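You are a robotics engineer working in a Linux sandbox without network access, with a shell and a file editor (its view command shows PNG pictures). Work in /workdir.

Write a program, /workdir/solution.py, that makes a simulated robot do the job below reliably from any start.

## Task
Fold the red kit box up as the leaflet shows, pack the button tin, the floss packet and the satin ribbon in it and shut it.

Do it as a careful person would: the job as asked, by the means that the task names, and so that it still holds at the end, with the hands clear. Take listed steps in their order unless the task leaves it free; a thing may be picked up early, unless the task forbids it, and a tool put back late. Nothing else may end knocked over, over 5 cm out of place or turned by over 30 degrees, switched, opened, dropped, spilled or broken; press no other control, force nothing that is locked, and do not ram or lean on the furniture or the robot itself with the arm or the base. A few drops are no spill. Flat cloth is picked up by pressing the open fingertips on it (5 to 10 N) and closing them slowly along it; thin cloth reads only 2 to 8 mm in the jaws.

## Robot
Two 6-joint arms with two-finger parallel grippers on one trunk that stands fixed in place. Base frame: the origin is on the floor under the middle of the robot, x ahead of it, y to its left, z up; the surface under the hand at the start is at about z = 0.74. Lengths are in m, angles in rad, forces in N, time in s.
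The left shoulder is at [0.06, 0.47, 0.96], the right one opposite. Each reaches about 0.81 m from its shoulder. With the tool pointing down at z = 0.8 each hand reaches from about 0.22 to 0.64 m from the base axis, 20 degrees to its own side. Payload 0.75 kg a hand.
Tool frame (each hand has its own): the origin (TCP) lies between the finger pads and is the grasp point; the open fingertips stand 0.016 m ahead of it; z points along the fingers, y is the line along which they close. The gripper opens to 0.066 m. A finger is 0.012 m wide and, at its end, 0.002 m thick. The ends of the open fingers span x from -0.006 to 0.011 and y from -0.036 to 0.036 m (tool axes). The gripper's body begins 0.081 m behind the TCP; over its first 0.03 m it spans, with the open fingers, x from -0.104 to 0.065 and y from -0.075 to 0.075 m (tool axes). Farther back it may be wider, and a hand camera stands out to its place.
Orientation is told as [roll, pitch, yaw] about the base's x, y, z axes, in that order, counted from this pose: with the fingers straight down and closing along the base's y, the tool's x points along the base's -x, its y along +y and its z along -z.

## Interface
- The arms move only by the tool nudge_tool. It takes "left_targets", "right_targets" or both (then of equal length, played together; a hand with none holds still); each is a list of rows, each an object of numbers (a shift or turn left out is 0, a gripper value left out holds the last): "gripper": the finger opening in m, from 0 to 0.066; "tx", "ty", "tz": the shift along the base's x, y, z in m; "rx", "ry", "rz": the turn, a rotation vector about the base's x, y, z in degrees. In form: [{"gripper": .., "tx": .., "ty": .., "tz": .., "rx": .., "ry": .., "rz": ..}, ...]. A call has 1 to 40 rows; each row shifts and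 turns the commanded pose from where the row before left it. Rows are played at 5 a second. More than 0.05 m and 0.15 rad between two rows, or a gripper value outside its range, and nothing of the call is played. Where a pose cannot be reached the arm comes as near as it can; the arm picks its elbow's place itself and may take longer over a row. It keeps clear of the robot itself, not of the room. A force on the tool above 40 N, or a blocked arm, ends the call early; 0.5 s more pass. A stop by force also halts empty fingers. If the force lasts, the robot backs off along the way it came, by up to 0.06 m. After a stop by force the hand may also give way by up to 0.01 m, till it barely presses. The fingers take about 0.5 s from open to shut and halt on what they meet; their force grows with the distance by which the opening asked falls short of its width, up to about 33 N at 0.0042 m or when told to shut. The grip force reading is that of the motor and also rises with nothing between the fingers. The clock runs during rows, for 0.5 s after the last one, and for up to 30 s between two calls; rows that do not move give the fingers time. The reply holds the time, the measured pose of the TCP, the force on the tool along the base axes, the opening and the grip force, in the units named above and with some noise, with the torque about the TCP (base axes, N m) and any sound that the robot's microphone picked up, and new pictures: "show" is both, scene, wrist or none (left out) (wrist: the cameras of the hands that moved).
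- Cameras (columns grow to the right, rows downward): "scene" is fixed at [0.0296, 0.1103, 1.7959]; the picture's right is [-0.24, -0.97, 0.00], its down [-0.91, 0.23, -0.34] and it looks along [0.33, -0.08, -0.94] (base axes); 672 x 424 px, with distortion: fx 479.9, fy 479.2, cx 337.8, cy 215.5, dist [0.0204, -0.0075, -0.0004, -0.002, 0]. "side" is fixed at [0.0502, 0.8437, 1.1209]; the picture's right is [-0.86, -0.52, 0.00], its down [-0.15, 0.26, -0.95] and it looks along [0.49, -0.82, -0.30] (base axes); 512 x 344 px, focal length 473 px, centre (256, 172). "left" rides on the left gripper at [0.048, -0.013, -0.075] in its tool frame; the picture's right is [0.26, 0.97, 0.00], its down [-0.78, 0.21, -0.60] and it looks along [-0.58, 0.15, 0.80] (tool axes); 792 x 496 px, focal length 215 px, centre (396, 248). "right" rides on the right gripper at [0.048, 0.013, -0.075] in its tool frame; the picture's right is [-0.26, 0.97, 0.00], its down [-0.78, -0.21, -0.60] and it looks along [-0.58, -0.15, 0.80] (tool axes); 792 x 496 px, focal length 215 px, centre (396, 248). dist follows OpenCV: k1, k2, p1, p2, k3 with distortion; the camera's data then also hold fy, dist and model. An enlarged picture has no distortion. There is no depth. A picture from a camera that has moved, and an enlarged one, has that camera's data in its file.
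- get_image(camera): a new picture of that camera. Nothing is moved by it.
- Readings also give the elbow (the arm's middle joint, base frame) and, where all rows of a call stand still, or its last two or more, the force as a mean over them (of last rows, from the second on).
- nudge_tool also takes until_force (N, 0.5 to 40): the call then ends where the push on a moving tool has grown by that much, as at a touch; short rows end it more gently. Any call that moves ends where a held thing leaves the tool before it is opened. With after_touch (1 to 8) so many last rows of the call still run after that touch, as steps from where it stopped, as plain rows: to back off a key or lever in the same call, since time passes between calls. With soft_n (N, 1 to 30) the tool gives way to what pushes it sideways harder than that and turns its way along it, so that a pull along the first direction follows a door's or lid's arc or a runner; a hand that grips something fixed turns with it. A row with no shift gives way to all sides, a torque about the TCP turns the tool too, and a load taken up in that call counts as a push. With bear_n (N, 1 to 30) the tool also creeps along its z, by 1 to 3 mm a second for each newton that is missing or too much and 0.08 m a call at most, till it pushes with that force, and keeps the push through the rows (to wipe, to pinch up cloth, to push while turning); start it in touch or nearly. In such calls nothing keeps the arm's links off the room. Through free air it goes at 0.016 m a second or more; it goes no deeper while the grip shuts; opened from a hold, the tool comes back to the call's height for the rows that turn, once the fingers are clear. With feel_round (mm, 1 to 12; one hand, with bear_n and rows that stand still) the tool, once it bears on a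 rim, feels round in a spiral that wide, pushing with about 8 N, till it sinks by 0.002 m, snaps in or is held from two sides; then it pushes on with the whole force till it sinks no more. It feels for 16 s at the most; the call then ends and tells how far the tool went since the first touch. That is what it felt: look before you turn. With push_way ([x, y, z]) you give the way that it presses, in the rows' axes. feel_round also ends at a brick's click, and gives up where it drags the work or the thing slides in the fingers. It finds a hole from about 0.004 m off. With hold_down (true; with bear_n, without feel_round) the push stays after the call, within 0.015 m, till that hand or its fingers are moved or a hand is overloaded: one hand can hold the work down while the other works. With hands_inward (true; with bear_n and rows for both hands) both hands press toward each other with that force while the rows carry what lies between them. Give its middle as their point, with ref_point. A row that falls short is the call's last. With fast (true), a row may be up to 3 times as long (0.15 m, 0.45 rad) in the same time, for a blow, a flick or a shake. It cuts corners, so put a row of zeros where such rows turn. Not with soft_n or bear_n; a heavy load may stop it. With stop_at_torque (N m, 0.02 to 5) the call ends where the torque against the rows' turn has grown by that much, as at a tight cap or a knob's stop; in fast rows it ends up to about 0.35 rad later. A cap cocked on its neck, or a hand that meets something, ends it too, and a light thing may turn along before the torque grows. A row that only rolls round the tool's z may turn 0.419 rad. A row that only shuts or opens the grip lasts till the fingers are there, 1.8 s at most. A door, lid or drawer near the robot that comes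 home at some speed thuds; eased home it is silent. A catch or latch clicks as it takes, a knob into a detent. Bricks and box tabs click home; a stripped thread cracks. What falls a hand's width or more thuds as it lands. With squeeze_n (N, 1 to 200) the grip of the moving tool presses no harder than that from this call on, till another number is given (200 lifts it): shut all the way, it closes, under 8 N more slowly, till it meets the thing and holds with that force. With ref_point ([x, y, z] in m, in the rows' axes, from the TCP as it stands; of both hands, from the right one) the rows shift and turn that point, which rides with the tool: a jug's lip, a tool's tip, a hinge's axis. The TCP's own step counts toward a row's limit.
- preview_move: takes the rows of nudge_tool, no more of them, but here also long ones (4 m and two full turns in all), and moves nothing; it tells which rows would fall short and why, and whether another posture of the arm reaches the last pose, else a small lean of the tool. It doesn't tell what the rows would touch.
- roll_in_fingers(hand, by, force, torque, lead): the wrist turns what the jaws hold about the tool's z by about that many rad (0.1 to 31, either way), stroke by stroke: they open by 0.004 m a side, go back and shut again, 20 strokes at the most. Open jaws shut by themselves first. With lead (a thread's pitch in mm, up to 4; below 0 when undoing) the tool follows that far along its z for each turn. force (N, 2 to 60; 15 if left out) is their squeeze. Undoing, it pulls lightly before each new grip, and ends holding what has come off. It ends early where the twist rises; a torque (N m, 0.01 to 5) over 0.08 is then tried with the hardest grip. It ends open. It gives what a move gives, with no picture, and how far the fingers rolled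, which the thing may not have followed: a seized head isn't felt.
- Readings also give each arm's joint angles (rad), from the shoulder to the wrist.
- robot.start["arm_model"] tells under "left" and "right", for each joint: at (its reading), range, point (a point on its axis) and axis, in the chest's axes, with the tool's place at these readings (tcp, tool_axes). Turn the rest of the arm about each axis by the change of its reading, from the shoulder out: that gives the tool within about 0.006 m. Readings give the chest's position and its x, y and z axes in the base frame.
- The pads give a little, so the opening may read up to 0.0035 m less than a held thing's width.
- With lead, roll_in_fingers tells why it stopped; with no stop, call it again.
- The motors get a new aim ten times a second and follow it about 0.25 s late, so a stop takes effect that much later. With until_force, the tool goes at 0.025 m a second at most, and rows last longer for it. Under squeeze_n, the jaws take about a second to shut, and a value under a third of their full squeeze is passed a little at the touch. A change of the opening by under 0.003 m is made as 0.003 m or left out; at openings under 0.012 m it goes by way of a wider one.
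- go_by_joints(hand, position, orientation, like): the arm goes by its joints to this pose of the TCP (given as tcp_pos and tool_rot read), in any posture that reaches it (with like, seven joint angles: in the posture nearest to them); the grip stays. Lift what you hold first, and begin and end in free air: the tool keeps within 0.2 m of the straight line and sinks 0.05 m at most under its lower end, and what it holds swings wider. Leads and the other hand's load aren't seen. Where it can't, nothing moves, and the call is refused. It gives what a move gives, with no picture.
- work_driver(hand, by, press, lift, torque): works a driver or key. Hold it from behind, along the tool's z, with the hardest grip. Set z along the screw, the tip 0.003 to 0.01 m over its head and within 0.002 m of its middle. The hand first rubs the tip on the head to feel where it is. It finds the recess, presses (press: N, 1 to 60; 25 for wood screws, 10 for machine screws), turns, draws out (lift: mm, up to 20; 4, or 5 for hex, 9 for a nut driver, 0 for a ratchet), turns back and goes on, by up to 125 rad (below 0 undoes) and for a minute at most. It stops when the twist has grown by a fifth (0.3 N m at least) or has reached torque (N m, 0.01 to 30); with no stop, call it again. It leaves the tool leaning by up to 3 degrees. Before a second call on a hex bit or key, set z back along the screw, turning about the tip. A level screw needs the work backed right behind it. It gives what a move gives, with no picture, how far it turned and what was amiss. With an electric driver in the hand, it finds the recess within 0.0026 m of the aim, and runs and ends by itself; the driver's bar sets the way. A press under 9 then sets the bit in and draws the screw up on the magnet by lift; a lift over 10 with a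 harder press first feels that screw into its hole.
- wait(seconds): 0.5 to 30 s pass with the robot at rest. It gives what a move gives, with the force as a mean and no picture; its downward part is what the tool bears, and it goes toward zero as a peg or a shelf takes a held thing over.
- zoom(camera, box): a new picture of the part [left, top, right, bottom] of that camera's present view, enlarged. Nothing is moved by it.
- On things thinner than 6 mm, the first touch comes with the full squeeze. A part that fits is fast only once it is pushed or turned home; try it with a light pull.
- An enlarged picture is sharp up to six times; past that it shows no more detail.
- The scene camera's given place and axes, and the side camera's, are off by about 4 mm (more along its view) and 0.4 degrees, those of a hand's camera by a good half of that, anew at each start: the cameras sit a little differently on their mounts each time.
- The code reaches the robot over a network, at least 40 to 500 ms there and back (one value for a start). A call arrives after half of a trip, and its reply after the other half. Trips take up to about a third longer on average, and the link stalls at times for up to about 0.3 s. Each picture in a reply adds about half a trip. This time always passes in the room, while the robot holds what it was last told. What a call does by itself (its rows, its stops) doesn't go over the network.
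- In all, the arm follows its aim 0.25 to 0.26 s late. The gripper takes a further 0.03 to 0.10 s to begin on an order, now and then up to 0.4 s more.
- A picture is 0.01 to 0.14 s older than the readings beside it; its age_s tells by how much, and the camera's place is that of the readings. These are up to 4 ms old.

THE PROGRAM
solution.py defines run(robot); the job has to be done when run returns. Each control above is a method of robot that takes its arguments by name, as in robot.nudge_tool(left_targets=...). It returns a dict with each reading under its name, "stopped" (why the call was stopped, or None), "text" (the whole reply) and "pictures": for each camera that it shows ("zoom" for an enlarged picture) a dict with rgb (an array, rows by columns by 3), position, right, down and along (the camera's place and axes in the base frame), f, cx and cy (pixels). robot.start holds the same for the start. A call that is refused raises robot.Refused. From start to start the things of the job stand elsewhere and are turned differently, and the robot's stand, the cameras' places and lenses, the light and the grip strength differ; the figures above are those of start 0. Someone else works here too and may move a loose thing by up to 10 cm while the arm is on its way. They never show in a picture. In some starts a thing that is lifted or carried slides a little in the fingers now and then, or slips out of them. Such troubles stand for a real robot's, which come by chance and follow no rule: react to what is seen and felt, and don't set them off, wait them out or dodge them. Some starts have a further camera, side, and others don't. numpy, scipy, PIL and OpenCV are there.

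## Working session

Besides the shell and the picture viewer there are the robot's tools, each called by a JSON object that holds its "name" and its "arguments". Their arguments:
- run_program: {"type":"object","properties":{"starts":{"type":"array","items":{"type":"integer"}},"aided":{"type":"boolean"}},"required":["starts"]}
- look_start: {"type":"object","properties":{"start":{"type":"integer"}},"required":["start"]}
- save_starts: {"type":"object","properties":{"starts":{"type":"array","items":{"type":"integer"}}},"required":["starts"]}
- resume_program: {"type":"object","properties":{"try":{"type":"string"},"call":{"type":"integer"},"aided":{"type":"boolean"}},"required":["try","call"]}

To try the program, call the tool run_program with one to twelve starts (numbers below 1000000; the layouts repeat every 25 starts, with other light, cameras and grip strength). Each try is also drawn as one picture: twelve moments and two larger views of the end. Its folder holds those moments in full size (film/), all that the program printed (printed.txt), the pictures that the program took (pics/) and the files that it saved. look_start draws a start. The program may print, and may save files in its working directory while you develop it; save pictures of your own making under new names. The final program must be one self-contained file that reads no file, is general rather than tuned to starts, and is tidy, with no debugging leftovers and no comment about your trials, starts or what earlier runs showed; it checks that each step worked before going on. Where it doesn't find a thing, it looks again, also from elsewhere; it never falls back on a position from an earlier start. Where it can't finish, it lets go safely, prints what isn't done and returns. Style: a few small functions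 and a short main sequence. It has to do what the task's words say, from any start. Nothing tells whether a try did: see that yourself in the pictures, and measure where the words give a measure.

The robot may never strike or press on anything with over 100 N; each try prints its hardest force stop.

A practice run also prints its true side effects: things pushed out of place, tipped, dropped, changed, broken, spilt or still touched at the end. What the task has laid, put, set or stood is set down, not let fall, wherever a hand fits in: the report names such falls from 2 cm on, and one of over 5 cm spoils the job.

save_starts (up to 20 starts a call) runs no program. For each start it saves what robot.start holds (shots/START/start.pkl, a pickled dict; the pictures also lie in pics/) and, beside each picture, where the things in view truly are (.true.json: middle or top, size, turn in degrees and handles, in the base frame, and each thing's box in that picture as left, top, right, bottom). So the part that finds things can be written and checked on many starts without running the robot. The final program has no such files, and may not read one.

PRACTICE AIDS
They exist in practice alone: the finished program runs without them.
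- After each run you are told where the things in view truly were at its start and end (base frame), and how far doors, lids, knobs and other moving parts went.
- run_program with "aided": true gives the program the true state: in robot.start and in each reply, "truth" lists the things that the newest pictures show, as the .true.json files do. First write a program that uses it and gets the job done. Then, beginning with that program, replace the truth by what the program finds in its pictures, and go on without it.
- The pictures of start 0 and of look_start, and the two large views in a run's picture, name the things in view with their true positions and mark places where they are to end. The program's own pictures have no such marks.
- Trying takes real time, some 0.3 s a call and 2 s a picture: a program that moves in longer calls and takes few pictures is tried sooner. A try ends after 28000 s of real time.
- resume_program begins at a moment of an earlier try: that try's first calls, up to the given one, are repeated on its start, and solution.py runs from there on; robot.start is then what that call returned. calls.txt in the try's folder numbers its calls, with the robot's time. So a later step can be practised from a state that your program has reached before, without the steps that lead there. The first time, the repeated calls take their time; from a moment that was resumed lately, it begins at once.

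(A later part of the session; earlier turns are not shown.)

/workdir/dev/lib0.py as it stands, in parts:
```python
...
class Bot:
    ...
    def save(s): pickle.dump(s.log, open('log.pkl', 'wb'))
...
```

{"name": "run_program", "arguments": {"starts": [99,124,102,104,106,108,87,88,90,92,94,98]}}

```text
start 99: the program ran to its end; ended at 1216 s after 438 calls; force stops 0; side effects: none; picture: runs/075_start99/film.png
truly, at the start (base frame, m): red kit box middle [0.364, 0.127, 0.741], turned -151.0 degrees; button tin middle [0.338, 0.31, 0.751], turned 2.0 degrees; red kit box inside top [0.365, 0.126, 0.742], turned -151.0 degrees; floss packet middle [0.292, 0.423, 0.749], turned -30.0 degrees; satin ribbon middle [0.396, -0.279, 0.749], turned -40.0 degrees; red kit box right side middle [0.271, 0.074, 0.741], turned to -0.0 degrees (shut 90.0, open 0.0); red kit box right back ear middle [0.325, -0.021, 0.741], turned to 0.0 degrees (shut 90.0, open 0.0); red kit box back wall middle [0.419, 0.03, 0.741], turned to 0.0 degrees (shut 90.0, open 0.0); red kit box right front ear middle [0.217, 0.172, 0.741], turned to -0.0 degrees (shut 90.0, open 0.0); red kit box left front ear middle [0.403, 0.276, 0.741], turned to -0.0 degrees (shut 90.0, open 0.0); red kit box right lid wing middle [0.388, -0.114, 0.741], turned to 0.0 degrees (shut 90.0, open 0.0); red kit box inner wall middle [0.282, 0.272, 0.741], turned to -0.0 degrees (shut 90.0, open 0.0); red kit box wall top middle [0.296, 0.248, 0.741], turned to -0.0 degrees (shut 90.0, open 0.0); red kit box front wall middle [0.31, 0.223, 0.741], turned to -0.0 degrees (shut 90.0, open 0.0); red kit box lid middle [0.471, -0.063, 0.741], turned to 0.0 degrees (shut 90.0, open 0.0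); red kit box left side middle [0.458, 0.179, 0.741], turned to 0.0 degrees (shut 90.0, open 0.0)
truly, at the end (base frame, m): red kit box middle [0.4, 0.006, 0.741], turned -179.0 degrees; button tin middle [0.429, 0.04, 0.751], turned -89.0 degrees; red kit box inside top [0.4, 0.005, 0.742], turned -179.0 degrees; floss packet middle [0.368, 0.026, 0.751], turned -89.0 degrees; satin ribbon middle [0.416, -0.034, 0.751], turned -128.0 degrees; corner post middle [0.32, -0.85, 0.793], turned -90.0 degrees; red kit box wall top middle [0.399, 0.089, 0.793], turned to 95.9 degrees (shut 90.0, open 0.0); red kit box right front ear middle [0.347, 0.088, 0.767], turned to 89.6 degrees (shut 90.0, open 0.0)
truly, parts that move: red kit box right side turns from 90 (shut) to 0 (open) degrees: -0 at the start, -0 to 149.6 on the way, 89.7 at the end; red kit box right back ear turns from 90 (shut) to 0 (open) degrees: 0 at the start, -27.7 to 166.1 on the way, 97.3 at the end; red kit box back wall turns from 90 (shut) to 0 (open) degrees: 0 at the start, -0.5 to 90.6 on the way, 88.5 at the end; red kit box right front ear turns from 90 (shut) to 0 (open) degrees: -0 at the start, -27.7 to 132.9 on the way, 89.6 at the end; red kit box left front ear turns from 90 (shut) to 0 (open) degrees: -0 at the start, -7.2 to 131.4 on the way, 89.6 at the end; red kit box right lid wing turns from 90 (shut) to 0 (open) degrees: 0 at the start, 0 to 158.2 on the way, 94.1 at the end; red kit box inner wall turns from 90 (shut) to 0 (open) degrees: -0 at the start, -0 to 92.2 on the way, 83.3 at the end; red kit box wall top turns from 90 (shut) to 0 (open) degrees: -0 at the start, -0 to 114.1 on the way, 95.9 at the end
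The box is folded, packed and shut.

start 124: the program ran to its end; ended at 1245 s after 447 calls; force stops 0; side effects: none; picture: runs/075_start124/film.png
truly, at the start (base frame, m): red kit box middle [0.364, 0.127, 0.741], turned -151.0 degrees; button tin middle [0.338, 0.31, 0.751], turned 2.0 degrees; red kit box inside top [0.365, 0.126, 0.742], turned -151.0 degrees; floss packet middle [0.292, 0.423, 0.749], turned -30.0 degrees; satin ribbon middle [0.396, -0.279, 0.749], turned -40.0 degrees; red kit box right back ear middle [0.325, -0.021, 0.741], turned to 0.0 degrees (shut 90.0, open 0.0); red kit box right side middle [0.271, 0.074, 0.741], turned to -0.0 degrees (shut 90.0, open 0.0); red kit box back wall middle [0.419, 0.03, 0.741], turned to 0.0 degrees (shut 90.0, open 0.0); red kit box right lid wing middle [0.388, -0.114, 0.741], turned to 0.0 degrees (shut 90.0, open 0.0); red kit box right front ear middle [0.217, 0.172, 0.741], turned to -0.0 degrees (shut 90.0, open 0.0); red kit box lid middle [0.471, -0.063, 0.741], turned to 0.0 degrees (shut 90.0, open 0.0); red kit box front wall middle [0.31, 0.223, 0.741], turned to -0.0 degrees (shut 90.0, open 0.0); red kit box left back ear middle [0.511, 0.083, 0.741], turned to 0.0 degrees (shut 90.0, open 0.0); red kit box left side middle [0.458, 0.179, 0.741], turned to 0.0 degrees (shut 90.0, open 0.0); red kit box wall top middle [0.296, 0.248, 0.741], turned to -0.0 degrees (shut 90.0, open 0.0); red kit box left lid wing middle [0.558, -0.018, 0.741], turned to 0.0 degrees (shut 90.0, open 0.0)
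truly, at the end (base frame, m): red kit box middle [0.4, -0.002, 0.741], turned -179.0 degrees; button tin middle [0.427, 0.026, 0.751], turned 91.0 degrees; red kit box inside top [0.4, -0.003, 0.742], turned -179.0 degrees; floss packet middle [0.37, 0.019, 0.751], turned -88.0 degrees; satin ribbon middle [0.414, -0.044, 0.751], turned -128.0 degrees; corner post middle [0.32, -0.85, 0.793], turned -90.0 degrees; red kit box wall top middle [0.398, 0.081, 0.793], turned to 91.9 degrees (shut 90.0, open 0.0)
truly, parts that move: red kit box right back ear turns from 90 (shut) to 0 (open) degrees: 0 at the start, -21.8 to 164.2 on the way, 96.1 at the end; red kit box right side turns from 90 (shut) to 0 (open) degrees: -0 at the start, -0 to 146.9 on the way, 89.6 at the end; red kit box back wall turns from 90 (shut) to 0 (open) degrees: 0 at the start, -0.8 to 90.6 on the way, 88.4 at the end; red kit box right lid wing turns from 90 (shut) to 0 (open) degrees: 0 at the start, 0 to 156.8 on the way, 93.2 at the end; red kit box right front ear turns from 90 (shut) to 0 (open) degrees: -0 at the start, -21.9 to 134 on the way, 89.6 at the end; red kit box lid turns from 90 (shut) to 0 (open) degrees: 0 at the start, -1.1 to 92.9 on the way, 92.9 at the end; red kit box front wall turns from 90 (shut) to 0 (open) degrees: -0 at the start, -0 to 90.5 on the way, 89.5 at the end; red kit box left back ear turns from 90 (shut) to 0 (open) degrees: 0 at the start, -11.4 to 165.7 on the way, 96.6 at the end
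The box is folded, packed and shut.

start 102: the program ran to its end; ended at 1199 s after 405 calls; force stops 0; side effects: none; picture: runs/075_start102/film.png
truly, at the start (base frame, m): red kit box middle [0.369, 0.084, 0.741], turned 161.0 degrees; button tin middle [0.514, 0.343, 0.749], turned -37.0 degrees; red kit box inside top [0.369, 0.083, 0.742], turned 161.0 degrees; floss packet middle [0.376, 0.35, 0.749], turned -64.0 degrees; satin ribbon middle [0.601, -0.417, 0.749], turned -30.0 degrees; red kit box inner wall middle [0.424, 0.242, 0.741], turned to -0.0 degrees (shut 90.0, open 0.0); red kit box wall top middle [0.415, 0.216, 0.741], turned to -0.0 degrees (shut 90.0, open 0.0); red kit box lid middle [0.298, -0.121, 0.741], turned to -0.0 degrees (shut 90.0, open 0.0); red kit box right front ear middle [0.305, 0.225, 0.741], turned to -0.0 degrees (shut 90.0, open 0.0); red kit box front wall middle [0.406, 0.189, 0.741], turned to -0.0 degrees (shut 90.0, open 0.0); red kit box left lid wing middle [0.389, -0.157, 0.741], turned to 0.0 degrees (shut 90.0, open 0.0); red kit box back wall middle [0.333, -0.02, 0.741], turned to -0.0 degrees (shut 90.0, open 0.0); red kit box left back ear middle [0.434, -0.055, 0.741], turned to 0.0 degrees (shut 90.0, open 0.0); red kit box lid flap middle [0.264, -0.218, 0.741], turned to 0.0 degrees (shut 90.0, open 0.0); red kit box right lid wing middle [0.204, -0.093, 0.741], turned to 0.0 degrees (shut 90.0, open 0.0); red kit box right back ear middle [0.232, 0.015, 0.741], turned to 0.0 degrees (shut 90.0, open 0.0)
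truly, at the end (base frame, m): red kit box middle [0.408, 0.003, 0.741], turned -180.0 degrees; button tin middle [0.434, 0.036, 0.751], turned -91.0 degrees; red kit box inside top [0.408, 0.002, 0.742], turned -180.0 degrees; floss packet middle [0.374, 0.028, 0.751], turned -90.0 degrees; satin ribbon middle [0.427, -0.036, 0.751], turned 63.0 degrees; corner post middle [0.37, -0.85, 0.793], turned -90.0 degrees; red kit box wall top middle [0.407, 0.086, 0.793], turned to 94.5 degrees (shut 90.0, open 0.0); red kit box right front ear middle [0.355, 0.085, 0.767], turned to 89.6 degrees (shut 90.0, open 0.0)
truly, parts that move: red kit box inner wall turns from 90 (shut) to 0 (open) degrees: -0 at the start, -0.1 to 102.9 on the way, 84.7 at the end; red kit box wall top turns from 90 (shut) to 0 (open) degrees: -0 at the start, -0 to 110.6 on the way, 94.5 at the end; red kit box lid turns from 90 (shut) to 0 (open) degrees: -0 at the start, -1 to 90.9 on the way, 90.9 at the end; red kit box right front ear turns from 90 (shut) to 0 (open) degrees: -0 at the start, -27.7 to 130.9 on the way, 89.6 at the end; red kit box front wall turns from 90 (shut) to 0 (open) degrees: -0 at the start, -0 to 90.5 on the way, 89.5 at the end; red kit box left lid wing turns from 90 (shut) to 0 (open) degrees: 0 at the start, 0 to 151.8 on the way, 90.1 at the end; red kit box back wall turns from 90 (shut) to 0 (open) degrees: -0 at the start, -0.5 to 90.6 on the way, 88.3 at the end; red kit box left back ear turns from 90 (shut) to 0 (open) degrees: 0 at the start, -7.6 to 165 on the way, 96.5 at the end
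The box is folded, packed and shut.

start 104: the program ran to its end; ended at 1133 s after 444 calls; force stops 0; side effects: none; picture: runs/075_start104/film.png
truly, at the start (base frame, m): red kit box middle [0.46, 0.158, 0.741], turned 160.0 degrees; button tin middle [0.624, 0.293, 0.75], turned 162.0 degrees; red kit box inside top [0.46, 0.156, 0.742], turned 160.0 degrees; floss packet middle [0.367, 0.383, 0.749], turned 165.0 degrees; satin ribbon middle [0.441, -0.322, 0.749], turned 167.0 degrees; red kit box right lid wing middle [0.291, -0.016, 0.741], turned to 0.0 degrees (shut 90.0, open 0.0); red kit box right side middle [0.36, 0.195, 0.741], turned to -0.0 degrees (shut 90.0, open 0.0); red kit box right front ear middle [0.399, 0.299, 0.741], turned to -0.0 degrees (shut 90.0, open 0.0); red kit box lid middle [0.384, -0.047, 0.741], turned to 0.0 degrees (shut 90.0, open 0.0); red kit box lid flap middle [0.348, -0.143, 0.741], turned to 0.0 degrees (shut 90.0, open 0.0); red kit box right back ear middle [0.322, 0.092, 0.741], turned to 0.0 degrees (shut 90.0, open 0.0); red kit box front wall middle [0.499, 0.261, 0.741], turned to -0.0 degrees (shut 90.0, open 0.0); red kit box back wall middle [0.421, 0.054, 0.741], turned to -0.0 degrees (shut 90.0, open 0.0); red kit box wall top middle [0.508, 0.288, 0.741], turned to 0.0 degrees (shut 90.0, open 0.0); red kit box left lid wing middle [0.475, -0.084, 0.741], turned to 0.0 degrees (shut 90.0, open 0.0); red kit box inner wall middle [0.518, 0.314, 0.741], turned to 0.0 degrees (shut 90.0, open 0.0)
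truly, at the end (base frame, m): red kit box middle [0.405, 0.004, 0.741], turned -179.0 degrees; button tin middle [0.432, 0.037, 0.751], turned -89.0 degrees; red kit box inside top [0.406, 0.003, 0.742], turned -179.0 degrees; floss packet middle [0.373, 0.023, 0.751], turned 92.0 degrees; satin ribbon middle [0.423, -0.038, 0.751], turned 78.0 degrees; corner post middle [0.37, -0.85, 0.793], turned -90.0 degrees; red kit box wall top middle [0.403, 0.087, 0.793], turned to 95.1 degrees (shut 90.0, open 0.0); red kit box right front ear middle [0.352, 0.085, 0.767], turned to 89.6 degrees (shut 90.0, open 0.0)
truly, parts that move: red kit box right lid wing turns from 90 (shut) to 0 (open) degrees: 0 at the start, 0 to 159.8 on the way, 95 at the end; red kit box right side turns from 90 (shut) to 0 (open) degrees: -0 at the start, -0 to 147.8 on the way, 89.8 at the end; red kit box right front ear turns from 90 (shut) to 0 (open) degrees: -0 at the start, -24.6 to 134 on the way, 89.6 at the end; red kit box lid turns from 90 (shut) to 0 (open) degrees: 0 at the start, -1.1 to 93.2 on the way, 93.2 at the end; red kit box lid flap turns from 90 (shut) to 0 (open) degrees: 0 at the start, 0 to 125.8 on the way, 86.8 at the end; red kit box right back ear turns from 90 (shut) to 0 (open) degrees: 0 at the start, -24.5 to 165.7 on the way, 97.1 at the end; red kit box front wall turns from 90 (shut) to 0 (open) degrees: -0 at the start, -0 to 90.5 on the way, 89.5 at the end; red kit box back wall turns from 90 (shut) to 0 (open) degrees: -0 at the start, -0.2 to 90.6 on the way, 88.4 at the end
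The box is folded, packed and shut.

start 106: the program ran to its end; ended at 1189 s after 426 calls; force stops 0; side effects: none; picture: runs/075_start106/film.png
truly, at the start (base frame, m): red kit box middle [0.443, -0.066, 0.741], turned 5.0 degrees; button tin middle [0.654, 0.322, 0.749], turned 73.0 degrees; red kit box inside top [0.442, -0.065, 0.742], turned 5.0 degrees; floss packet middle [0.349, 0.343, 0.749], turned 29.0 degrees; satin ribbon middle [0.47, -0.402, 0.749], turned 156.0 degrees; red kit box left front ear middle [0.346, -0.187, 0.741], turned to -0.0 degrees (shut 90.0, open 0.0); red kit box left side middle [0.336, -0.075, 0.741], turned to -0.0 degrees (shut 90.0, open 0.0); red kit box left lid wing middle [0.326, 0.146, 0.741], turned to 0.0 degrees (shut 90.0, open 0.0); red kit box left back ear middle [0.327, 0.034, 0.741], turned to 0.0 degrees (shut 90.0, open 0.0); red kit box front wall middle [0.452, -0.177, 0.741], turned to -0.0 degrees (shut 90.0, open 0.0); red kit box wall top middle [0.454, -0.205, 0.741], turned to -0.0 degrees (shut 90.0, open 0.0); red kit box inner wall middle [0.457, -0.233, 0.741], turned to -0.0 degrees (shut 90.0, open 0.0); red kit box lid middle [0.424, 0.151, 0.741], turned to 0.0 degrees (shut 90.0, open 0.0); red kit box back wall middle [0.433, 0.044, 0.741], turned to -0.0 degrees (shut 90.0, open 0.0); red kit box lid flap middle [0.416, 0.253, 0.741], turned to 0.0 degrees (shut 90.0, open 0.0); red kit box right front ear middle [0.558, -0.168, 0.741], turned to -0.0 degrees (shut 90.0, open 0.0)
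truly, at the end (base frame, m): red kit box middle [0.397, -0.002, 0.741], turned -2.0 degrees; button tin middle [0.428, 0.026, 0.751], turned 89.0 degrees; red kit box inside top [0.397, -0.001, 0.742], turned -2.0 degrees; floss packet middle [0.368, 0.022, 0.751], turned 89.0 degrees; satin ribbon middle [0.411, -0.045, 0.751], turned -116.0 degrees; red kit box wall top middle [0.395, -0.084, 0.793], turned to 96.3 degrees (shut 90.0, open 0.0); red kit box left front ear middle [0.343, -0.083, 0.767], turned to 89.6 degrees (shut 90.0, open 0.0)
truly, parts that move: red kit box left front ear turns from 90 (shut) to 0 (open) degrees: -0 at the start, -27.7 to 133.1 on the way, 89.6 at the end; red kit box left side turns from 90 (shut) to 0 (open) degrees: -0 at the start, -0 to 149.6 on the way, 89.8 at the end; red kit box left lid wing turns from 90 (shut) to 0 (open) degrees: 0 at the start, 0 to 159.1 on the way, 94.6 at the end; red kit box left back ear turns from 90 (shut) to 0 (open) degrees: 0 at the start, -27.7 to 165 on the way, 97.2 at the end; red kit box front wall turns from 90 (shut) to 0 (open) degrees: -0 at the start, -0 to 90.5 on the way, 89.5 at the end; red kit box wall top turns from 90 (shut) to 0 (open) degrees: -0 at the start, -0 to 116.1 on the way, 96.3 at the end; red kit box inner wall turns from 90 (shut) to 0 (open) degrees: -0 at the start, -0.1 to 91.6 on the way, 82.9 at the end; red kit box lid turns from 90 (shut) to 0 (open) degrees: 0 at the start, -1.1 to 93.4 on the way, 93.4 at the end
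The box is folded, packed and shut.

start 108: the program ran to its end; ended at 1296 s after 456 calls; force stops 0; side effects: none; picture: runs/075_start108/film.png
truly, at the start (base frame, m): red kit box middle [0.357, 0.119, 0.741], turned -40.0 degrees; button tin middle [0.32, 0.353, 0.749], turned 16.0 degrees; red kit box inside top [0.358, 0.12, 0.742], turned -40.0 degrees; floss packet middle [0.385, 0.513, 0.749], turned -75.0 degrees; satin ribbon middle [0.573, -0.22, 0.749], turned 169.0 degrees; red kit box wall top middle [0.268, 0.013, 0.741], turned to -0.0 degrees (shut 90.0, open 0.0); red kit box front wall middle [0.286, 0.034, 0.741], turned to -0.0 degrees (shut 90.0, open 0.0); red kit box inner wall middle [0.25, -0.009, 0.741], turned to -0.0 degrees (shut 90.0, open 0.0); red kit box right front ear middle [0.367, -0.035, 0.741], turned to -0.0 degrees (shut 90.0, open 0.0); red kit box left front ear middle [0.204, 0.102, 0.741], turned to -0.0 degrees (shut 90.0, open 0.0); red kit box right side middle [0.439, 0.05, 0.741], turned to -0.0 degrees (shut 90.0, open 0.0); red kit box left side middle [0.275, 0.188, 0.741], turned to -0.0 degrees (shut 90.0, open 0.0); red kit box left lid wing middle [0.424, 0.352, 0.741], turned to 0.0 degrees (shut 90.0, open 0.0); red kit box left back ear middle [0.346, 0.272, 0.741], turned to 0.0 degrees (shut 90.0, open 0.0); red kit box back wall middle [0.428, 0.204, 0.741], turned to -0.0 degrees (shut 90.0, open 0.0); red kit box lid middle [0.497, 0.286, 0.741], turned to 0.0 degrees (shut 90.0, open 0.0)
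truly, at the end (base frame, m): red kit box middle [0.39, -0.012, 0.741], turned -1.0 degrees; button tin middle [0.427, 0.008, 0.751], turned 90.0 degrees; red kit box inside top [0.391, -0.011, 0.742], turned -1.0 degrees; floss packet middle [0.377, -0.004, 0.76], turned -97.0 degrees; satin ribbon middle [0.42, -0.059, 0.751], turned 79.0 degrees; corner post middle [0.32, -0.75, 0.793], turned -90.0 degrees; corner post middle [0.32, -0.81, 0.793], turned -90.0 degrees; door panel middle [0.436, -0.775, 0.793], turned -90.0 degrees; red kit box wall top middle [0.389, -0.095, 0.793], turned to 95.7 degrees (shut 90.0, open 0.0); red kit box left front ear middle [0.337, -0.093, 0.767], turned to 89.6 degrees (shut 90.0, open 0.0); corner post middle [0.32, -0.87, 0.793], turned -90.0 degrees; red kit box front wall middle [0.389, -0.097, 0.767], turned to 89.5 degrees (shut 90.0, open 0.0)
truly, parts that move: red kit box wall top turns from 90 (shut) to 0 (open) degrees: -0 at the start, -0 to 108.5 on the way, 95.7 at the end; red kit box front wall turns from 90 (shut) to 0 (open) degrees: -0 at the start, -0 to 90.5 on the way, 89.5 at the end; red kit box inner wall turns from 90 (shut) to 0 (open) degrees: -0 at the start, -0.1 to 92.1 on the way, 83.5 at the end; red kit box right front ear turns from 90 (shut) to 0 (open) degrees: -0 at the start, -5.2 to 132.1 on the way, 89.6 at the end; red kit box left front ear turns from 90 (shut) to 0 (open) degrees: -0 at the start, -27.7 to 132.5 on the way, 89.6 at the end; red kit box right side turns from 90 (shut) to 0 (open) degrees: -0 at the start, -0 to 140.2 on the way, 89.7 at the end; red kit box left side turns from 90 (shut) to 0 (open) degrees: -0 at the start, -0 to 149.7 on the way, 90 at the end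; red kit box left lid wing turns from 90 (shut) to 0 (open) degrees: 0 at the start, 0 to 153.8 on the way, 91.3 at the end
The box is folded, packed and shut.

start 87: the program ran to its end; ended at 1126 s after 414 calls; force stops 0; side effects: none; picture: runs/075_start87/film.png
truly, at the start (base frame, m): red kit box middle [0.461, 0.124, 0.741], turned 153.0 degrees; button tin middle [0.398, 0.37, 0.749], turned -70.0 degrees; red kit box inside top [0.461, 0.123, 0.742], turned 153.0 degrees; floss packet middle [0.619, 0.379, 0.749], turned 32.0 degrees; satin ribbon middle [0.612, -0.4, 0.749], turned 134.0 degrees; red kit box right front ear middle [0.416, 0.272, 0.741], turned to -0.0 degrees (shut 90.0, open 0.0); red kit box right side middle [0.366, 0.172, 0.741], turned to -0.0 degrees (shut 90.0, open 0.0); red kit box front wall middle [0.511, 0.223, 0.741], turned to -0.0 degrees (shut 90.0, open 0.0); red kit box wall top middle [0.524, 0.248, 0.741], turned to -0.0 degrees (shut 90.0, open 0.0); red kit box right lid wing middle [0.274, -0.029, 0.741], turned to 0.0 degrees (shut 90.0, open 0.0); red kit box inner wall middle [0.537, 0.273, 0.741], turned to -0.0 degrees (shut 90.0, open 0.0); red kit box lid middle [0.363, -0.07, 0.741], turned to 0.0 degrees (shut 90.0, open 0.0); red kit box lid flap middle [0.317, -0.162, 0.741], turned to 0.0 degrees (shut 90.0, open 0.0); red kit box right back ear middle [0.317, 0.074, 0.741], turned to 0.0 degrees (shut 90.0, open 0.0); red kit box back wall middle [0.412, 0.025, 0.741], turned to -0.0 degrees (shut 90.0, open 0.0); red kit box left lid wing middle [0.449, -0.118, 0.741], turned to 0.0 degrees (shut 90.0, open 0.0)
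truly, at the end (base frame, m): red kit box middle [0.404, 0.006, 0.741], turned -179.0 degrees; button tin middle [0.429, 0.038, 0.751], turned -89.0 degrees; red kit box inside top [0.404, 0.005, 0.742], turned -179.0 degrees; floss packet middle [0.372, 0.027, 0.751], turned 91.0 degrees; satin ribbon middle [0.421, -0.037, 0.751], turned -135.0 degrees; corner post middle [0.37, -0.85, 0.793], turned -90.0 degrees; red kit box wall top middle [0.402, 0.088, 0.793], turned to 95.4 degrees (shut 90.0, open 0.0); red kit box right front ear middle [0.35, 0.087, 0.767], turned to 89.6 degrees (shut 90.0, open 0.0)
truly, parts that move: red kit box right front ear turns from 90 (shut) to 0 (open) degrees: -0 at the start, -27.2 to 131.7 on the way, 89.6 at the end; red kit box right side turns from 90 (shut) to 0 (open) degrees: -0 at the start, -0 to 148.7 on the way, 89.7 at the end; red kit box front wall turns from 90 (shut) to 0 (open) degrees: -0 at the start, -0 to 90.5 on the way, 89.5 at the end; red kit box wall top turns from 90 (shut) to 0 (open) degrees: -0 at the start, -0 to 107.5 on the way, 95.4 at the end; red kit box right lid wing turns from 90 (shut) to 0 (open) degrees: 0 at the start, 0 to 156.3 on the way, 92.8 at the end; red kit box inner wall turns from 90 (shut) to 0 (open) degrees: -0 at the start, -0.1 to 92.4 on the way, 83.8 at the end; red kit box lid turns from 90 (shut) to 0 (open) degrees: 0 at the start, -1.1 to 93.2 on the way, 93.2 at the end; red kit box lid flap turns from 90 (shut) to 0 (open) degrees: 0 at the start, 0 to 120.7 on the way, 86.7 at the end
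The box is folded, packed and shut.

start 88: the program ran to its end; ended at 1223 s after 452 calls; force stops 0; side effects: none; picture: runs/075_start88/film.png
truly, at the start (base frame, m): red kit box middle [0.419, 0.085, 0.741], turned 150.0 degrees; button tin middle [0.398, 0.322, 0.749], turned 107.0 degrees; red kit box inside top [0.418, 0.084, 0.742], turned 150.0 degrees; floss packet middle [0.551, 0.312, 0.749], turned -172.0 degrees; satin ribbon middle [0.589, -0.263, 0.749], turned 164.0 degrees; red kit box lid middle [0.309, -0.103, 0.741], turned to -0.0 degrees (shut 90.0, open 0.0); red kit box back wall middle [0.363, -0.01, 0.741], turned to -0.0 degrees (shut 90.0, open 0.0); red kit box left lid wing middle [0.392, -0.155, 0.741], turned to 0.0 degrees (shut 90.0, open 0.0); red kit box left back ear middle [0.455, -0.063, 0.741], turned to 0.0 degrees (shut 90.0, open 0.0); red kit box right lid wing middle [0.222, -0.056, 0.741], turned to 0.0 degrees (shut 90.0, open 0.0); red kit box lid flap middle [0.257, -0.192, 0.741], turned to 0.0 degrees (shut 90.0, open 0.0); red kit box right back ear middle [0.271, 0.044, 0.741], turned to 0.0 degrees (shut 90.0, open 0.0); red kit box right front ear middle [0.383, 0.235, 0.741], turned to -0.0 degrees (shut 90.0, open 0.0); red kit box inner wall middle [0.503, 0.23, 0.741], turned to -0.0 degrees (shut 90.0, open 0.0); red kit box wall top middle [0.489, 0.205, 0.741], turned to -0.0 degrees (shut 90.0, open 0.0); red kit box left side middle [0.511, 0.031, 0.741], turned to -0.0 degrees (shut 90.0, open 0.0)
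truly, at the end (base frame, m): red kit box middle [0.399, 0.006, 0.741], turned -179.0 degrees; button tin middle [0.427, 0.038, 0.751], turned 91.0 degrees; red kit box inside top [0.399, 0.005, 0.742], turned -179.0 degrees; floss packet middle [0.37, 0.025, 0.751], turned -88.0 degrees; satin ribbon middle [0.415, -0.036, 0.751], turned -105.0 degrees; corner post middle [0.37, -0.85, 0.793], turned -90.0 degrees; red kit box wall top middle [0.397, 0.088, 0.793], turned to 95.0 degrees (shut 90.0, open 0.0); red kit box right front ear middle [0.345, 0.087, 0.767], turned to 89.6 degrees (shut 90.0, open 0.0)
truly, parts that move: red kit box lid turns from 90 (shut) to 0 (open) degrees: -0 at the start, -1.1 to 92.3 on the way, 92.3 at the end; red kit box back wall turns from 90 (shut) to 0 (open) degrees: -0 at the start, -0.4 to 90.6 on the way, 88.5 at the end; red kit box left lid wing turns from 90 (shut) to 0 (open) degrees: 0 at the start, 0 to 153.8 on the way, 91.2 at the end; red kit box left back ear turns from 90 (shut) to 0 (open) degrees: 0 at the start, -8.8 to 168.2 on the way, 97.9 at the end; red kit box right lid wing turns from 90 (shut) to 0 (open) degrees: 0 at the start, 0 to 161.2 on the way, 95.9 at the end; red kit box lid flap turns from 90 (shut) to 0 (open) degrees: 0 at the start, 0 to 122.7 on the way, 87.7 at the end; red kit box right back ear turns from 90 (shut) to 0 (open) degrees: 0 at the start, -27.7 to 161 on the way, 95.9 at the end; red kit box right front ear turns from 90 (shut) to 0 (open) degrees: -0 at the start, -27.7 to 134.1 on the way, 89.6 at the end
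The box is folded, packed and shut.

start 90: the program ran to its end; ended at 1123 s after 430 calls; force stops 0; side effects: none; picture: runs/075_start90/film.png
truly, at the start (base frame, m): red kit box middle [0.41, 0.099, 0.741], turned -172.0 degrees; button tin middle [0.605, 0.384, 0.749], turned 83.0 degrees; red kit box inside top [0.41, 0.098, 0.742], turned -172.0 degrees; floss packet middle [0.398, 0.372, 0.749], turned -11.0 degrees; satin ribbon middle [0.328, -0.308, 0.749], turned 33.0 degrees; red kit box inner wall middle [0.386, 0.264, 0.741], turned to -0.0 degrees (shut 90.0, open 0.0); red kit box right back ear middle [0.32, -0.025, 0.741], turned to 0.0 degrees (shut 90.0, open 0.0); red kit box wall top middle [0.39, 0.237, 0.741], turned to -0.0 degrees (shut 90.0, open 0.0); red kit box right lid wing middle [0.345, -0.134, 0.741], turned to 0.0 degrees (shut 90.0, open 0.0); red kit box back wall middle [0.426, -0.011, 0.741], turned to -0.0 degrees (shut 90.0, open 0.0); red kit box front wall middle [0.394, 0.208, 0.741], turned to -0.0 degrees (shut 90.0, open 0.0); red kit box lid middle [0.442, -0.117, 0.741], turned to 0.0 degrees (shut 90.0, open 0.0); red kit box right front ear middle [0.289, 0.194, 0.741], turned to -0.0 degrees (shut 90.0, open 0.0); red kit box left front ear middle [0.5, 0.225, 0.741], turned to -0.0 degrees (shut 90.0, open 0.0); red kit box right side middle [0.304, 0.083, 0.741], turned to -0.0 degrees (shut 90.0, open 0.0); red kit box lid flap middle [0.456, -0.218, 0.741], turned to 0.0 degrees (shut 90.0, open 0.0)
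truly, at the end (base frame, m): red kit box middle [0.398, 0.005, 0.741], turned -179.0 degrees; button tin middle [0.426, 0.034, 0.751], turned 91.0 degrees; red kit box inside top [0.398, 0.003, 0.742], turned -179.0 degrees; floss packet middle [0.365, 0.025, 0.751], turned -88.0 degrees; satin ribbon middle [0.414, -0.037, 0.751], turned -56.0 degrees; corner post middle [0.37, -0.85, 0.793], turned -90.0 degrees; red kit box wall top middle [0.396, 0.087, 0.793], turned to 95.0 degrees (shut 90.0, open 0.0); red kit box right front ear middle [0.344, 0.086, 0.767], turned to 89.6 degrees (shut 90.0, open 0.0)
truly, parts that move: red kit box inner wall turns from 90 (shut) to 0 (open) degrees: -0 at the start, -0.1 to 92.1 on the way, 84.2 at the end; red kit box right back ear turns from 90 (shut) to 0 (open) degrees: 0 at the start, -27.7 to 165.2 on the way, 96.8 at the end; red kit box wall top turns from 90 (shut) to 0 (open) degrees: -0 at the start, -0 to 109.7 on the way, 95 at the end; red kit box right lid wing turns from 90 (shut) to 0 (open) degrees: 0 at the start, 0 to 157.9 on the way, 93.8 at the end; red kit box back wall turns from 90 (shut) to 0 (open) degrees: -0 at the start, -1 to 90.6 on the way, 88.4 at the end; red kit box front wall turns from 90 (shut) to 0 (open) degrees: -0 at the start, -0 to 90.5 on the way, 89.5 at the end; red kit box lid turns from 90 (shut) to 0 (open) degrees: 0 at the start, -1.1 to 92.9 on the way, 92.9 at the end; red kit box right front ear turns from 90 (shut) to 0 (open) degrees: -0 at the start, -27.7 to 132.8 on the way, 89.6 at the end
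The box is folded, packed and shut.

start 92: the program ran to its end; ended at 1275 s after 424 calls; force stops 0; side effects: none; picture: runs/075_start92/film.png
truly, at the start (base frame, m): red kit box middle [0.482, 0.033, 0.741], turned 172.0 degrees; button tin middle [0.321, 0.326, 0.749], turned 33.0 degrees; red kit box inside top [0.482, 0.032, 0.742], turned 172.0 degrees; floss packet middle [0.513, 0.321, 0.749], turned -11.0 degrees; satin ribbon middle [0.508, -0.368, 0.749], turned -139.0 degrees; red kit box right lid wing middle [0.353, -0.172, 0.741], turned to 0.0 degrees (shut 90.0, open 0.0); red kit box right back ear middle [0.361, -0.06, 0.741], turned to 0.0 degrees (shut 90.0, open 0.0); red kit box lid middle [0.451, -0.182, 0.741], turned to 0.0 degrees (shut 90.0, open 0.0); red kit box back wall middle [0.466, -0.077, 0.741], turned to -0.0 degrees (shut 90.0, open 0.0); red kit box right side middle [0.376, 0.049, 0.741], turned to -0.0 degrees (shut 90.0, open 0.0); red kit box lid flap middle [0.436, -0.284, 0.741], turned to 0.0 degrees (shut 90.0, open 0.0); red kit box right front ear middle [0.393, 0.159, 0.741], turned to -0.0 degrees (shut 90.0, open 0.0); red kit box inner wall middle [0.507, 0.198, 0.741], turned to -0.0 degrees (shut 90.0, open 0.0); red kit box wall top middle [0.503, 0.171, 0.741], turned to -0.0 degrees (shut 90.0, open 0.0); red kit box front wall middle [0.499, 0.143, 0.741], turned to -0.0 degrees (shut 90.0, open 0.0); red kit box left lid wing middle [0.547, -0.2, 0.741], turned to 0.0 degrees (shut 90.0, open 0.0)
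truly, at the end (base frame, m): red kit box middle [0.4, 0.007, 0.741], turned -179.0 degrees; button tin middle [0.425, 0.037, 0.751], turned 91.0 degrees; red kit box inside top [0.4, 0.006, 0.742], turned -179.0 degrees; floss packet middle [0.369, 0.028, 0.751], turned -89.0 degrees; satin ribbon middle [0.416, -0.035, 0.751], turned 135.0 degrees; corner post middle [0.37, -0.85, 0.793], turned -90.0 degrees; red kit box wall top middle [0.398, 0.09, 0.793], turned to 95.4 degrees (shut 90.0, open 0.0); red kit box right front ear middle [0.346, 0.088, 0.767], turned to 89.6 degrees (shut 90.0, open 0.0)
truly, parts that move: red kit box right lid wing turns from 90 (shut) to 0 (open) degrees: 0 at the start, 0 to 158.6 on the way, 94.4 at the end; red kit box right back ear turns from 90 (shut) to 0 (open) degrees: 0 at the start, -27.7 to 165.4 on the way, 97.5 at the end; red kit box lid turns from 90 (shut) to 0 (open) degrees: 0 at the start, -1 to 93 on the way, 93 at the end; red kit box back wall turns from 90 (shut) to 0 (open) degrees: -0 at the start, -0.3 to 90.6 on the way, 88.5 at the end; red kit box right side turns from 90 (shut) to 0 (open) degrees: -0 at the start, -0 to 149.6 on the way, 89.7 at the end; red kit box lid flap turns from 90 (shut) to 0 (open) degrees: 0 at the start, 0 to 127.7 on the way, 87 at the end; red kit box right front ear turns from 90 (shut) to 0 (open) degrees: -0 at the start, -27.7 to 133.1 on the way, 89.6 at the end; red kit box inner wall turns from 90 (shut) to 0 (open) degrees: -0 at the start, -0.1 to 92.4 on the way, 83.8 at the end
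The box is folded, packed and shut.

start 94: the program ran to its end; ended at 1240 s after 401 calls; force stops 0; side effects: none; picture: runs/075_start94/film.png
truly, at the start (base frame, m): red kit box middle [0.396, 0.103, 0.741], turned -168.0 degrees; button tin middle [0.442, 0.467, 0.749], turned 171.0 degrees; red kit box inside top [0.397, 0.102, 0.742], turned -168.0 degrees; floss packet middle [0.669, 0.303, 0.749], turned -154.0 degrees; satin ribbon middle [0.46, -0.435, 0.749], turned -45.0 degrees; red kit box wall top middle [0.368, 0.239, 0.741], turned to -0.0 degrees (shut 90.0, open 0.0); red kit box front wall middle [0.374, 0.211, 0.741], turned to -0.0 degrees (shut 90.0, open 0.0); red kit box inner wall middle [0.362, 0.266, 0.741], turned to -0.0 degrees (shut 90.0, open 0.0); red kit box right back ear middle [0.315, -0.027, 0.741], turned to 0.0 degrees (shut 90.0, open 0.0); red kit box right front ear middle [0.269, 0.19, 0.741], turned to -0.0 degrees (shut 90.0, open 0.0); red kit box back wall middle [0.419, -0.006, 0.741], turned to -0.0 degrees (shut 90.0, open 0.0); red kit box right lid wing middle [0.346, -0.134, 0.741], turned to 0.0 degrees (shut 90.0, open 0.0); red kit box left front ear middle [0.478, 0.234, 0.741], turned to -0.0 degrees (shut 90.0, open 0.0); red kit box lid middle [0.441, -0.11, 0.741], turned to 0.0 degrees (shut 90.0, open 0.0); red kit box right side middle [0.292, 0.081, 0.741], turned to -0.0 degrees (shut 90.0, open 0.0); red kit box left side middle [0.501, 0.125, 0.741], turned to -0.0 degrees (shut 90.0, open 0.0)
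truly, at the end (base frame, m): red kit box middle [0.399, 0.012, 0.741], turned -179.0 degrees; button tin middle [0.426, 0.044, 0.751], turned 91.0 degrees; red kit box inside top [0.399, 0.011, 0.742], turned -179.0 degrees; floss packet middle [0.37, 0.03, 0.751], turned -89.0 degrees; satin ribbon middle [0.414, -0.029, 0.751], turned -134.0 degrees; corner post middle [0.37, -0.85, 0.793], turned -90.0 degrees; red kit box wall top middle [0.397, 0.095, 0.793], turned to 94.9 degrees (shut 90.0, open 0.0); red kit box right front ear middle [0.345, 0.094, 0.767], turned to 89.6 degrees (shut 90.0, open 0.0)
truly, parts that move: red kit box wall top turns from 90 (shut) to 0 (open) degrees: -0 at the start, -0 to 114.2 on the way, 94.9 at the end; red kit box front wall turns from 90 (shut) to 0 (open) degrees: -0 at the start, -0 to 90.5 on the way, 89.5 at the end; red kit box inner wall turns from 90 (shut) to 0 (open) degrees: -0 at the start, -0.1 to 99.6 on the way, 84.3 at the end; red kit box right back ear turns from 90 (shut) to 0 (open) degrees: 0 at the start, -24.8 to 166.9 on the way, 98.8 at the end; red kit box right front ear turns from 90 (shut) to 0 (open) degrees: -0 at the start, -24.8 to 132.3 on the way, 89.6 at the end; red kit box back wall turns from 90 (shut) to 0 (open) degrees: -0 at the start, -0.5 to 90.6 on the way, 88.6 at the end; red kit box right lid wing turns from 90 (shut) to 0 (open) degrees: 0 at the start, 0 to 158.8 on the way, 94.6 at the end; red kit box left front ear turns from 90 (shut) to 0 (open) degrees: -0 at the start, -5.1 to 132.1 on the way, 89.6 at the end
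The box is folded, packed and shut.

start 98: the program ran to its end; ended at 1156 s after 439 calls; force stops 0; side effects: none; picture: runs/075_start98/film.png
truly, at the start (base frame, m): red kit box middle [0.351, 0.123, 0.741], turned -148.0 degrees; button tin middle [0.552, 0.338, 0.749], turned 50.0 degrees; red kit box inside top [0.352, 0.122, 0.742], turned -148.0 degrees; floss packet middle [0.442, 0.335, 0.749], turned -166.0 degrees; satin ribbon middle [0.268, -0.306, 0.749], turned 142.0 degrees; red kit box right back ear middle [0.32, -0.027, 0.741], turned to 0.0 degrees (shut 90.0, open 0.0); red kit box right lid wing middle [0.387, -0.117, 0.741], turned to 0.0 degrees (shut 90.0, open 0.0); red kit box back wall middle [0.411, 0.029, 0.741], turned to -0.0 degrees (shut 90.0, open 0.0); red kit box lid middle [0.468, -0.061, 0.741], turned to 0.0 degrees (shut 90.0, open 0.0); red kit box right side middle [0.261, 0.066, 0.741], turned to -0.0 degrees (shut 90.0, open 0.0); red kit box left front ear middle [0.382, 0.274, 0.741], turned to -0.0 degrees (shut 90.0, open 0.0); red kit box lid flap middle [0.523, -0.148, 0.741], turned to 0.0 degrees (shut 90.0, open 0.0); red kit box left back ear middle [0.5, 0.087, 0.741], turned to 0.0 degrees (shut 90.0, open 0.0); red kit box left lid wing middle [0.553, -0.012, 0.741], turned to 0.0 degrees (shut 90.0, open 0.0); red kit box inner wall middle [0.262, 0.264, 0.741], turned to -0.0 degrees (shut 90.0, open 0.0); red kit box wall top middle [0.277, 0.24, 0.741], turned to -0.0 degrees (shut 90.0, open 0.0)
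truly, at the end (base frame, m): red kit box middle [0.397, 0.008, 0.741], turned -179.0 degrees; button tin middle [0.423, 0.038, 0.751], turned 91.0 degrees; red kit box inside top [0.397, 0.007, 0.742], turned -179.0 degrees; floss packet middle [0.365, 0.029, 0.751], turned -89.0 degrees; satin ribbon middle [0.412, -0.044, 0.751], turned 46.0 degrees; corner post middle [0.27, -0.85, 0.793], turned -90.0 degrees; red kit box wall top middle [0.395, 0.091, 0.793], turned to 95.7 degrees (shut 90.0, open 0.0); red kit box right front ear middle [0.343, 0.089, 0.767], turned to 89.6 degrees (shut 90.0, open 0.0)
truly, parts that move: red kit box right back ear turns from 90 (shut) to 0 (open) degrees: 0 at the start, -27.7 to 165.4 on the way, 97.3 at the end; red kit box right lid wing turns from 90 (shut) to 0 (open) degrees: 0 at the start, 0 to 159.1 on the way, 94.6 at the end; red kit box back wall turns from 90 (shut) to 0 (open) degrees: -0 at the start, -2.3 to 90.6 on the way, 88.4 at the end; red kit box lid turns from 90 (shut) to 0 (open) degrees: 0 at the start, -1.1 to 93.6 on the way, 93.6 at the end; red kit box right side turns from 90 (shut) to 0 (open) degrees: -0 at the start, -0 to 149.3 on the way, 90.1 at the end; red kit box left front ear turns from 90 (shut) to 0 (open) degrees: -0 at the start, -7.7 to 131.7 on the way, 89.6 at the end; red kit box lid flap turns from 90 (shut) to 0 (open) degrees: 0 at the start, 0 to 119.6 on the way, 86.4 at the end; red kit box left back ear turns from 90 (shut) to 0 (open) degrees: 0 at the start, -7.6 to 166.9 on the way, 96.1 at the end
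The box is folded, packed and shut.
```

```bash
cd /workdir; ls runs/075_start108/pics | grep png | tail -32 | tr '\n' ' '; ls runs/075_start108/film; python3 - <<'E'
from PIL import Image, ImageDraw
import glob
fs=sorted(glob.glob('runs/075_start108/pics/*.png'))[-20:]
W=Image.new('RGB',(475*4,298*5))
for k,f in enumerate(fs):
    im=Image.open(f).convert('RGB').resize((475,298)); ImageDraw.Draw(im).text((4,4),f.split('/')[-1],fill='yellow'); W.paste(im,(475*(k%4),298*(k//4)))
W.save('/tmp/w/t108.png')
E
```

```text
365_left.png 366_scene.png 371_left.png 376_left.png 381_left.png 387_left.png 393_left.png 394_scene.png 402_right.png 403_scene.png 407_left.png 416_left.png 424_left.png 428_left.png 430_left.png 434_left.png 435_left.png 440_left.png 444_left.png 446_left.png 450_left.png 451_left.png 456_left.png 459_right.png 461_right.png 466_right.png 467_right.png 472_right.png 476_scene.png 479_right.png 497_right.png 498_right.png 00_0s.png
01_53s.png
02_112s.png
03_171s.png
04_265s.png
05_487s.png
06_570s.png
07_724s.png
08_826s.png
09_959s.png
10_1202s.png
11_1296s.png
```

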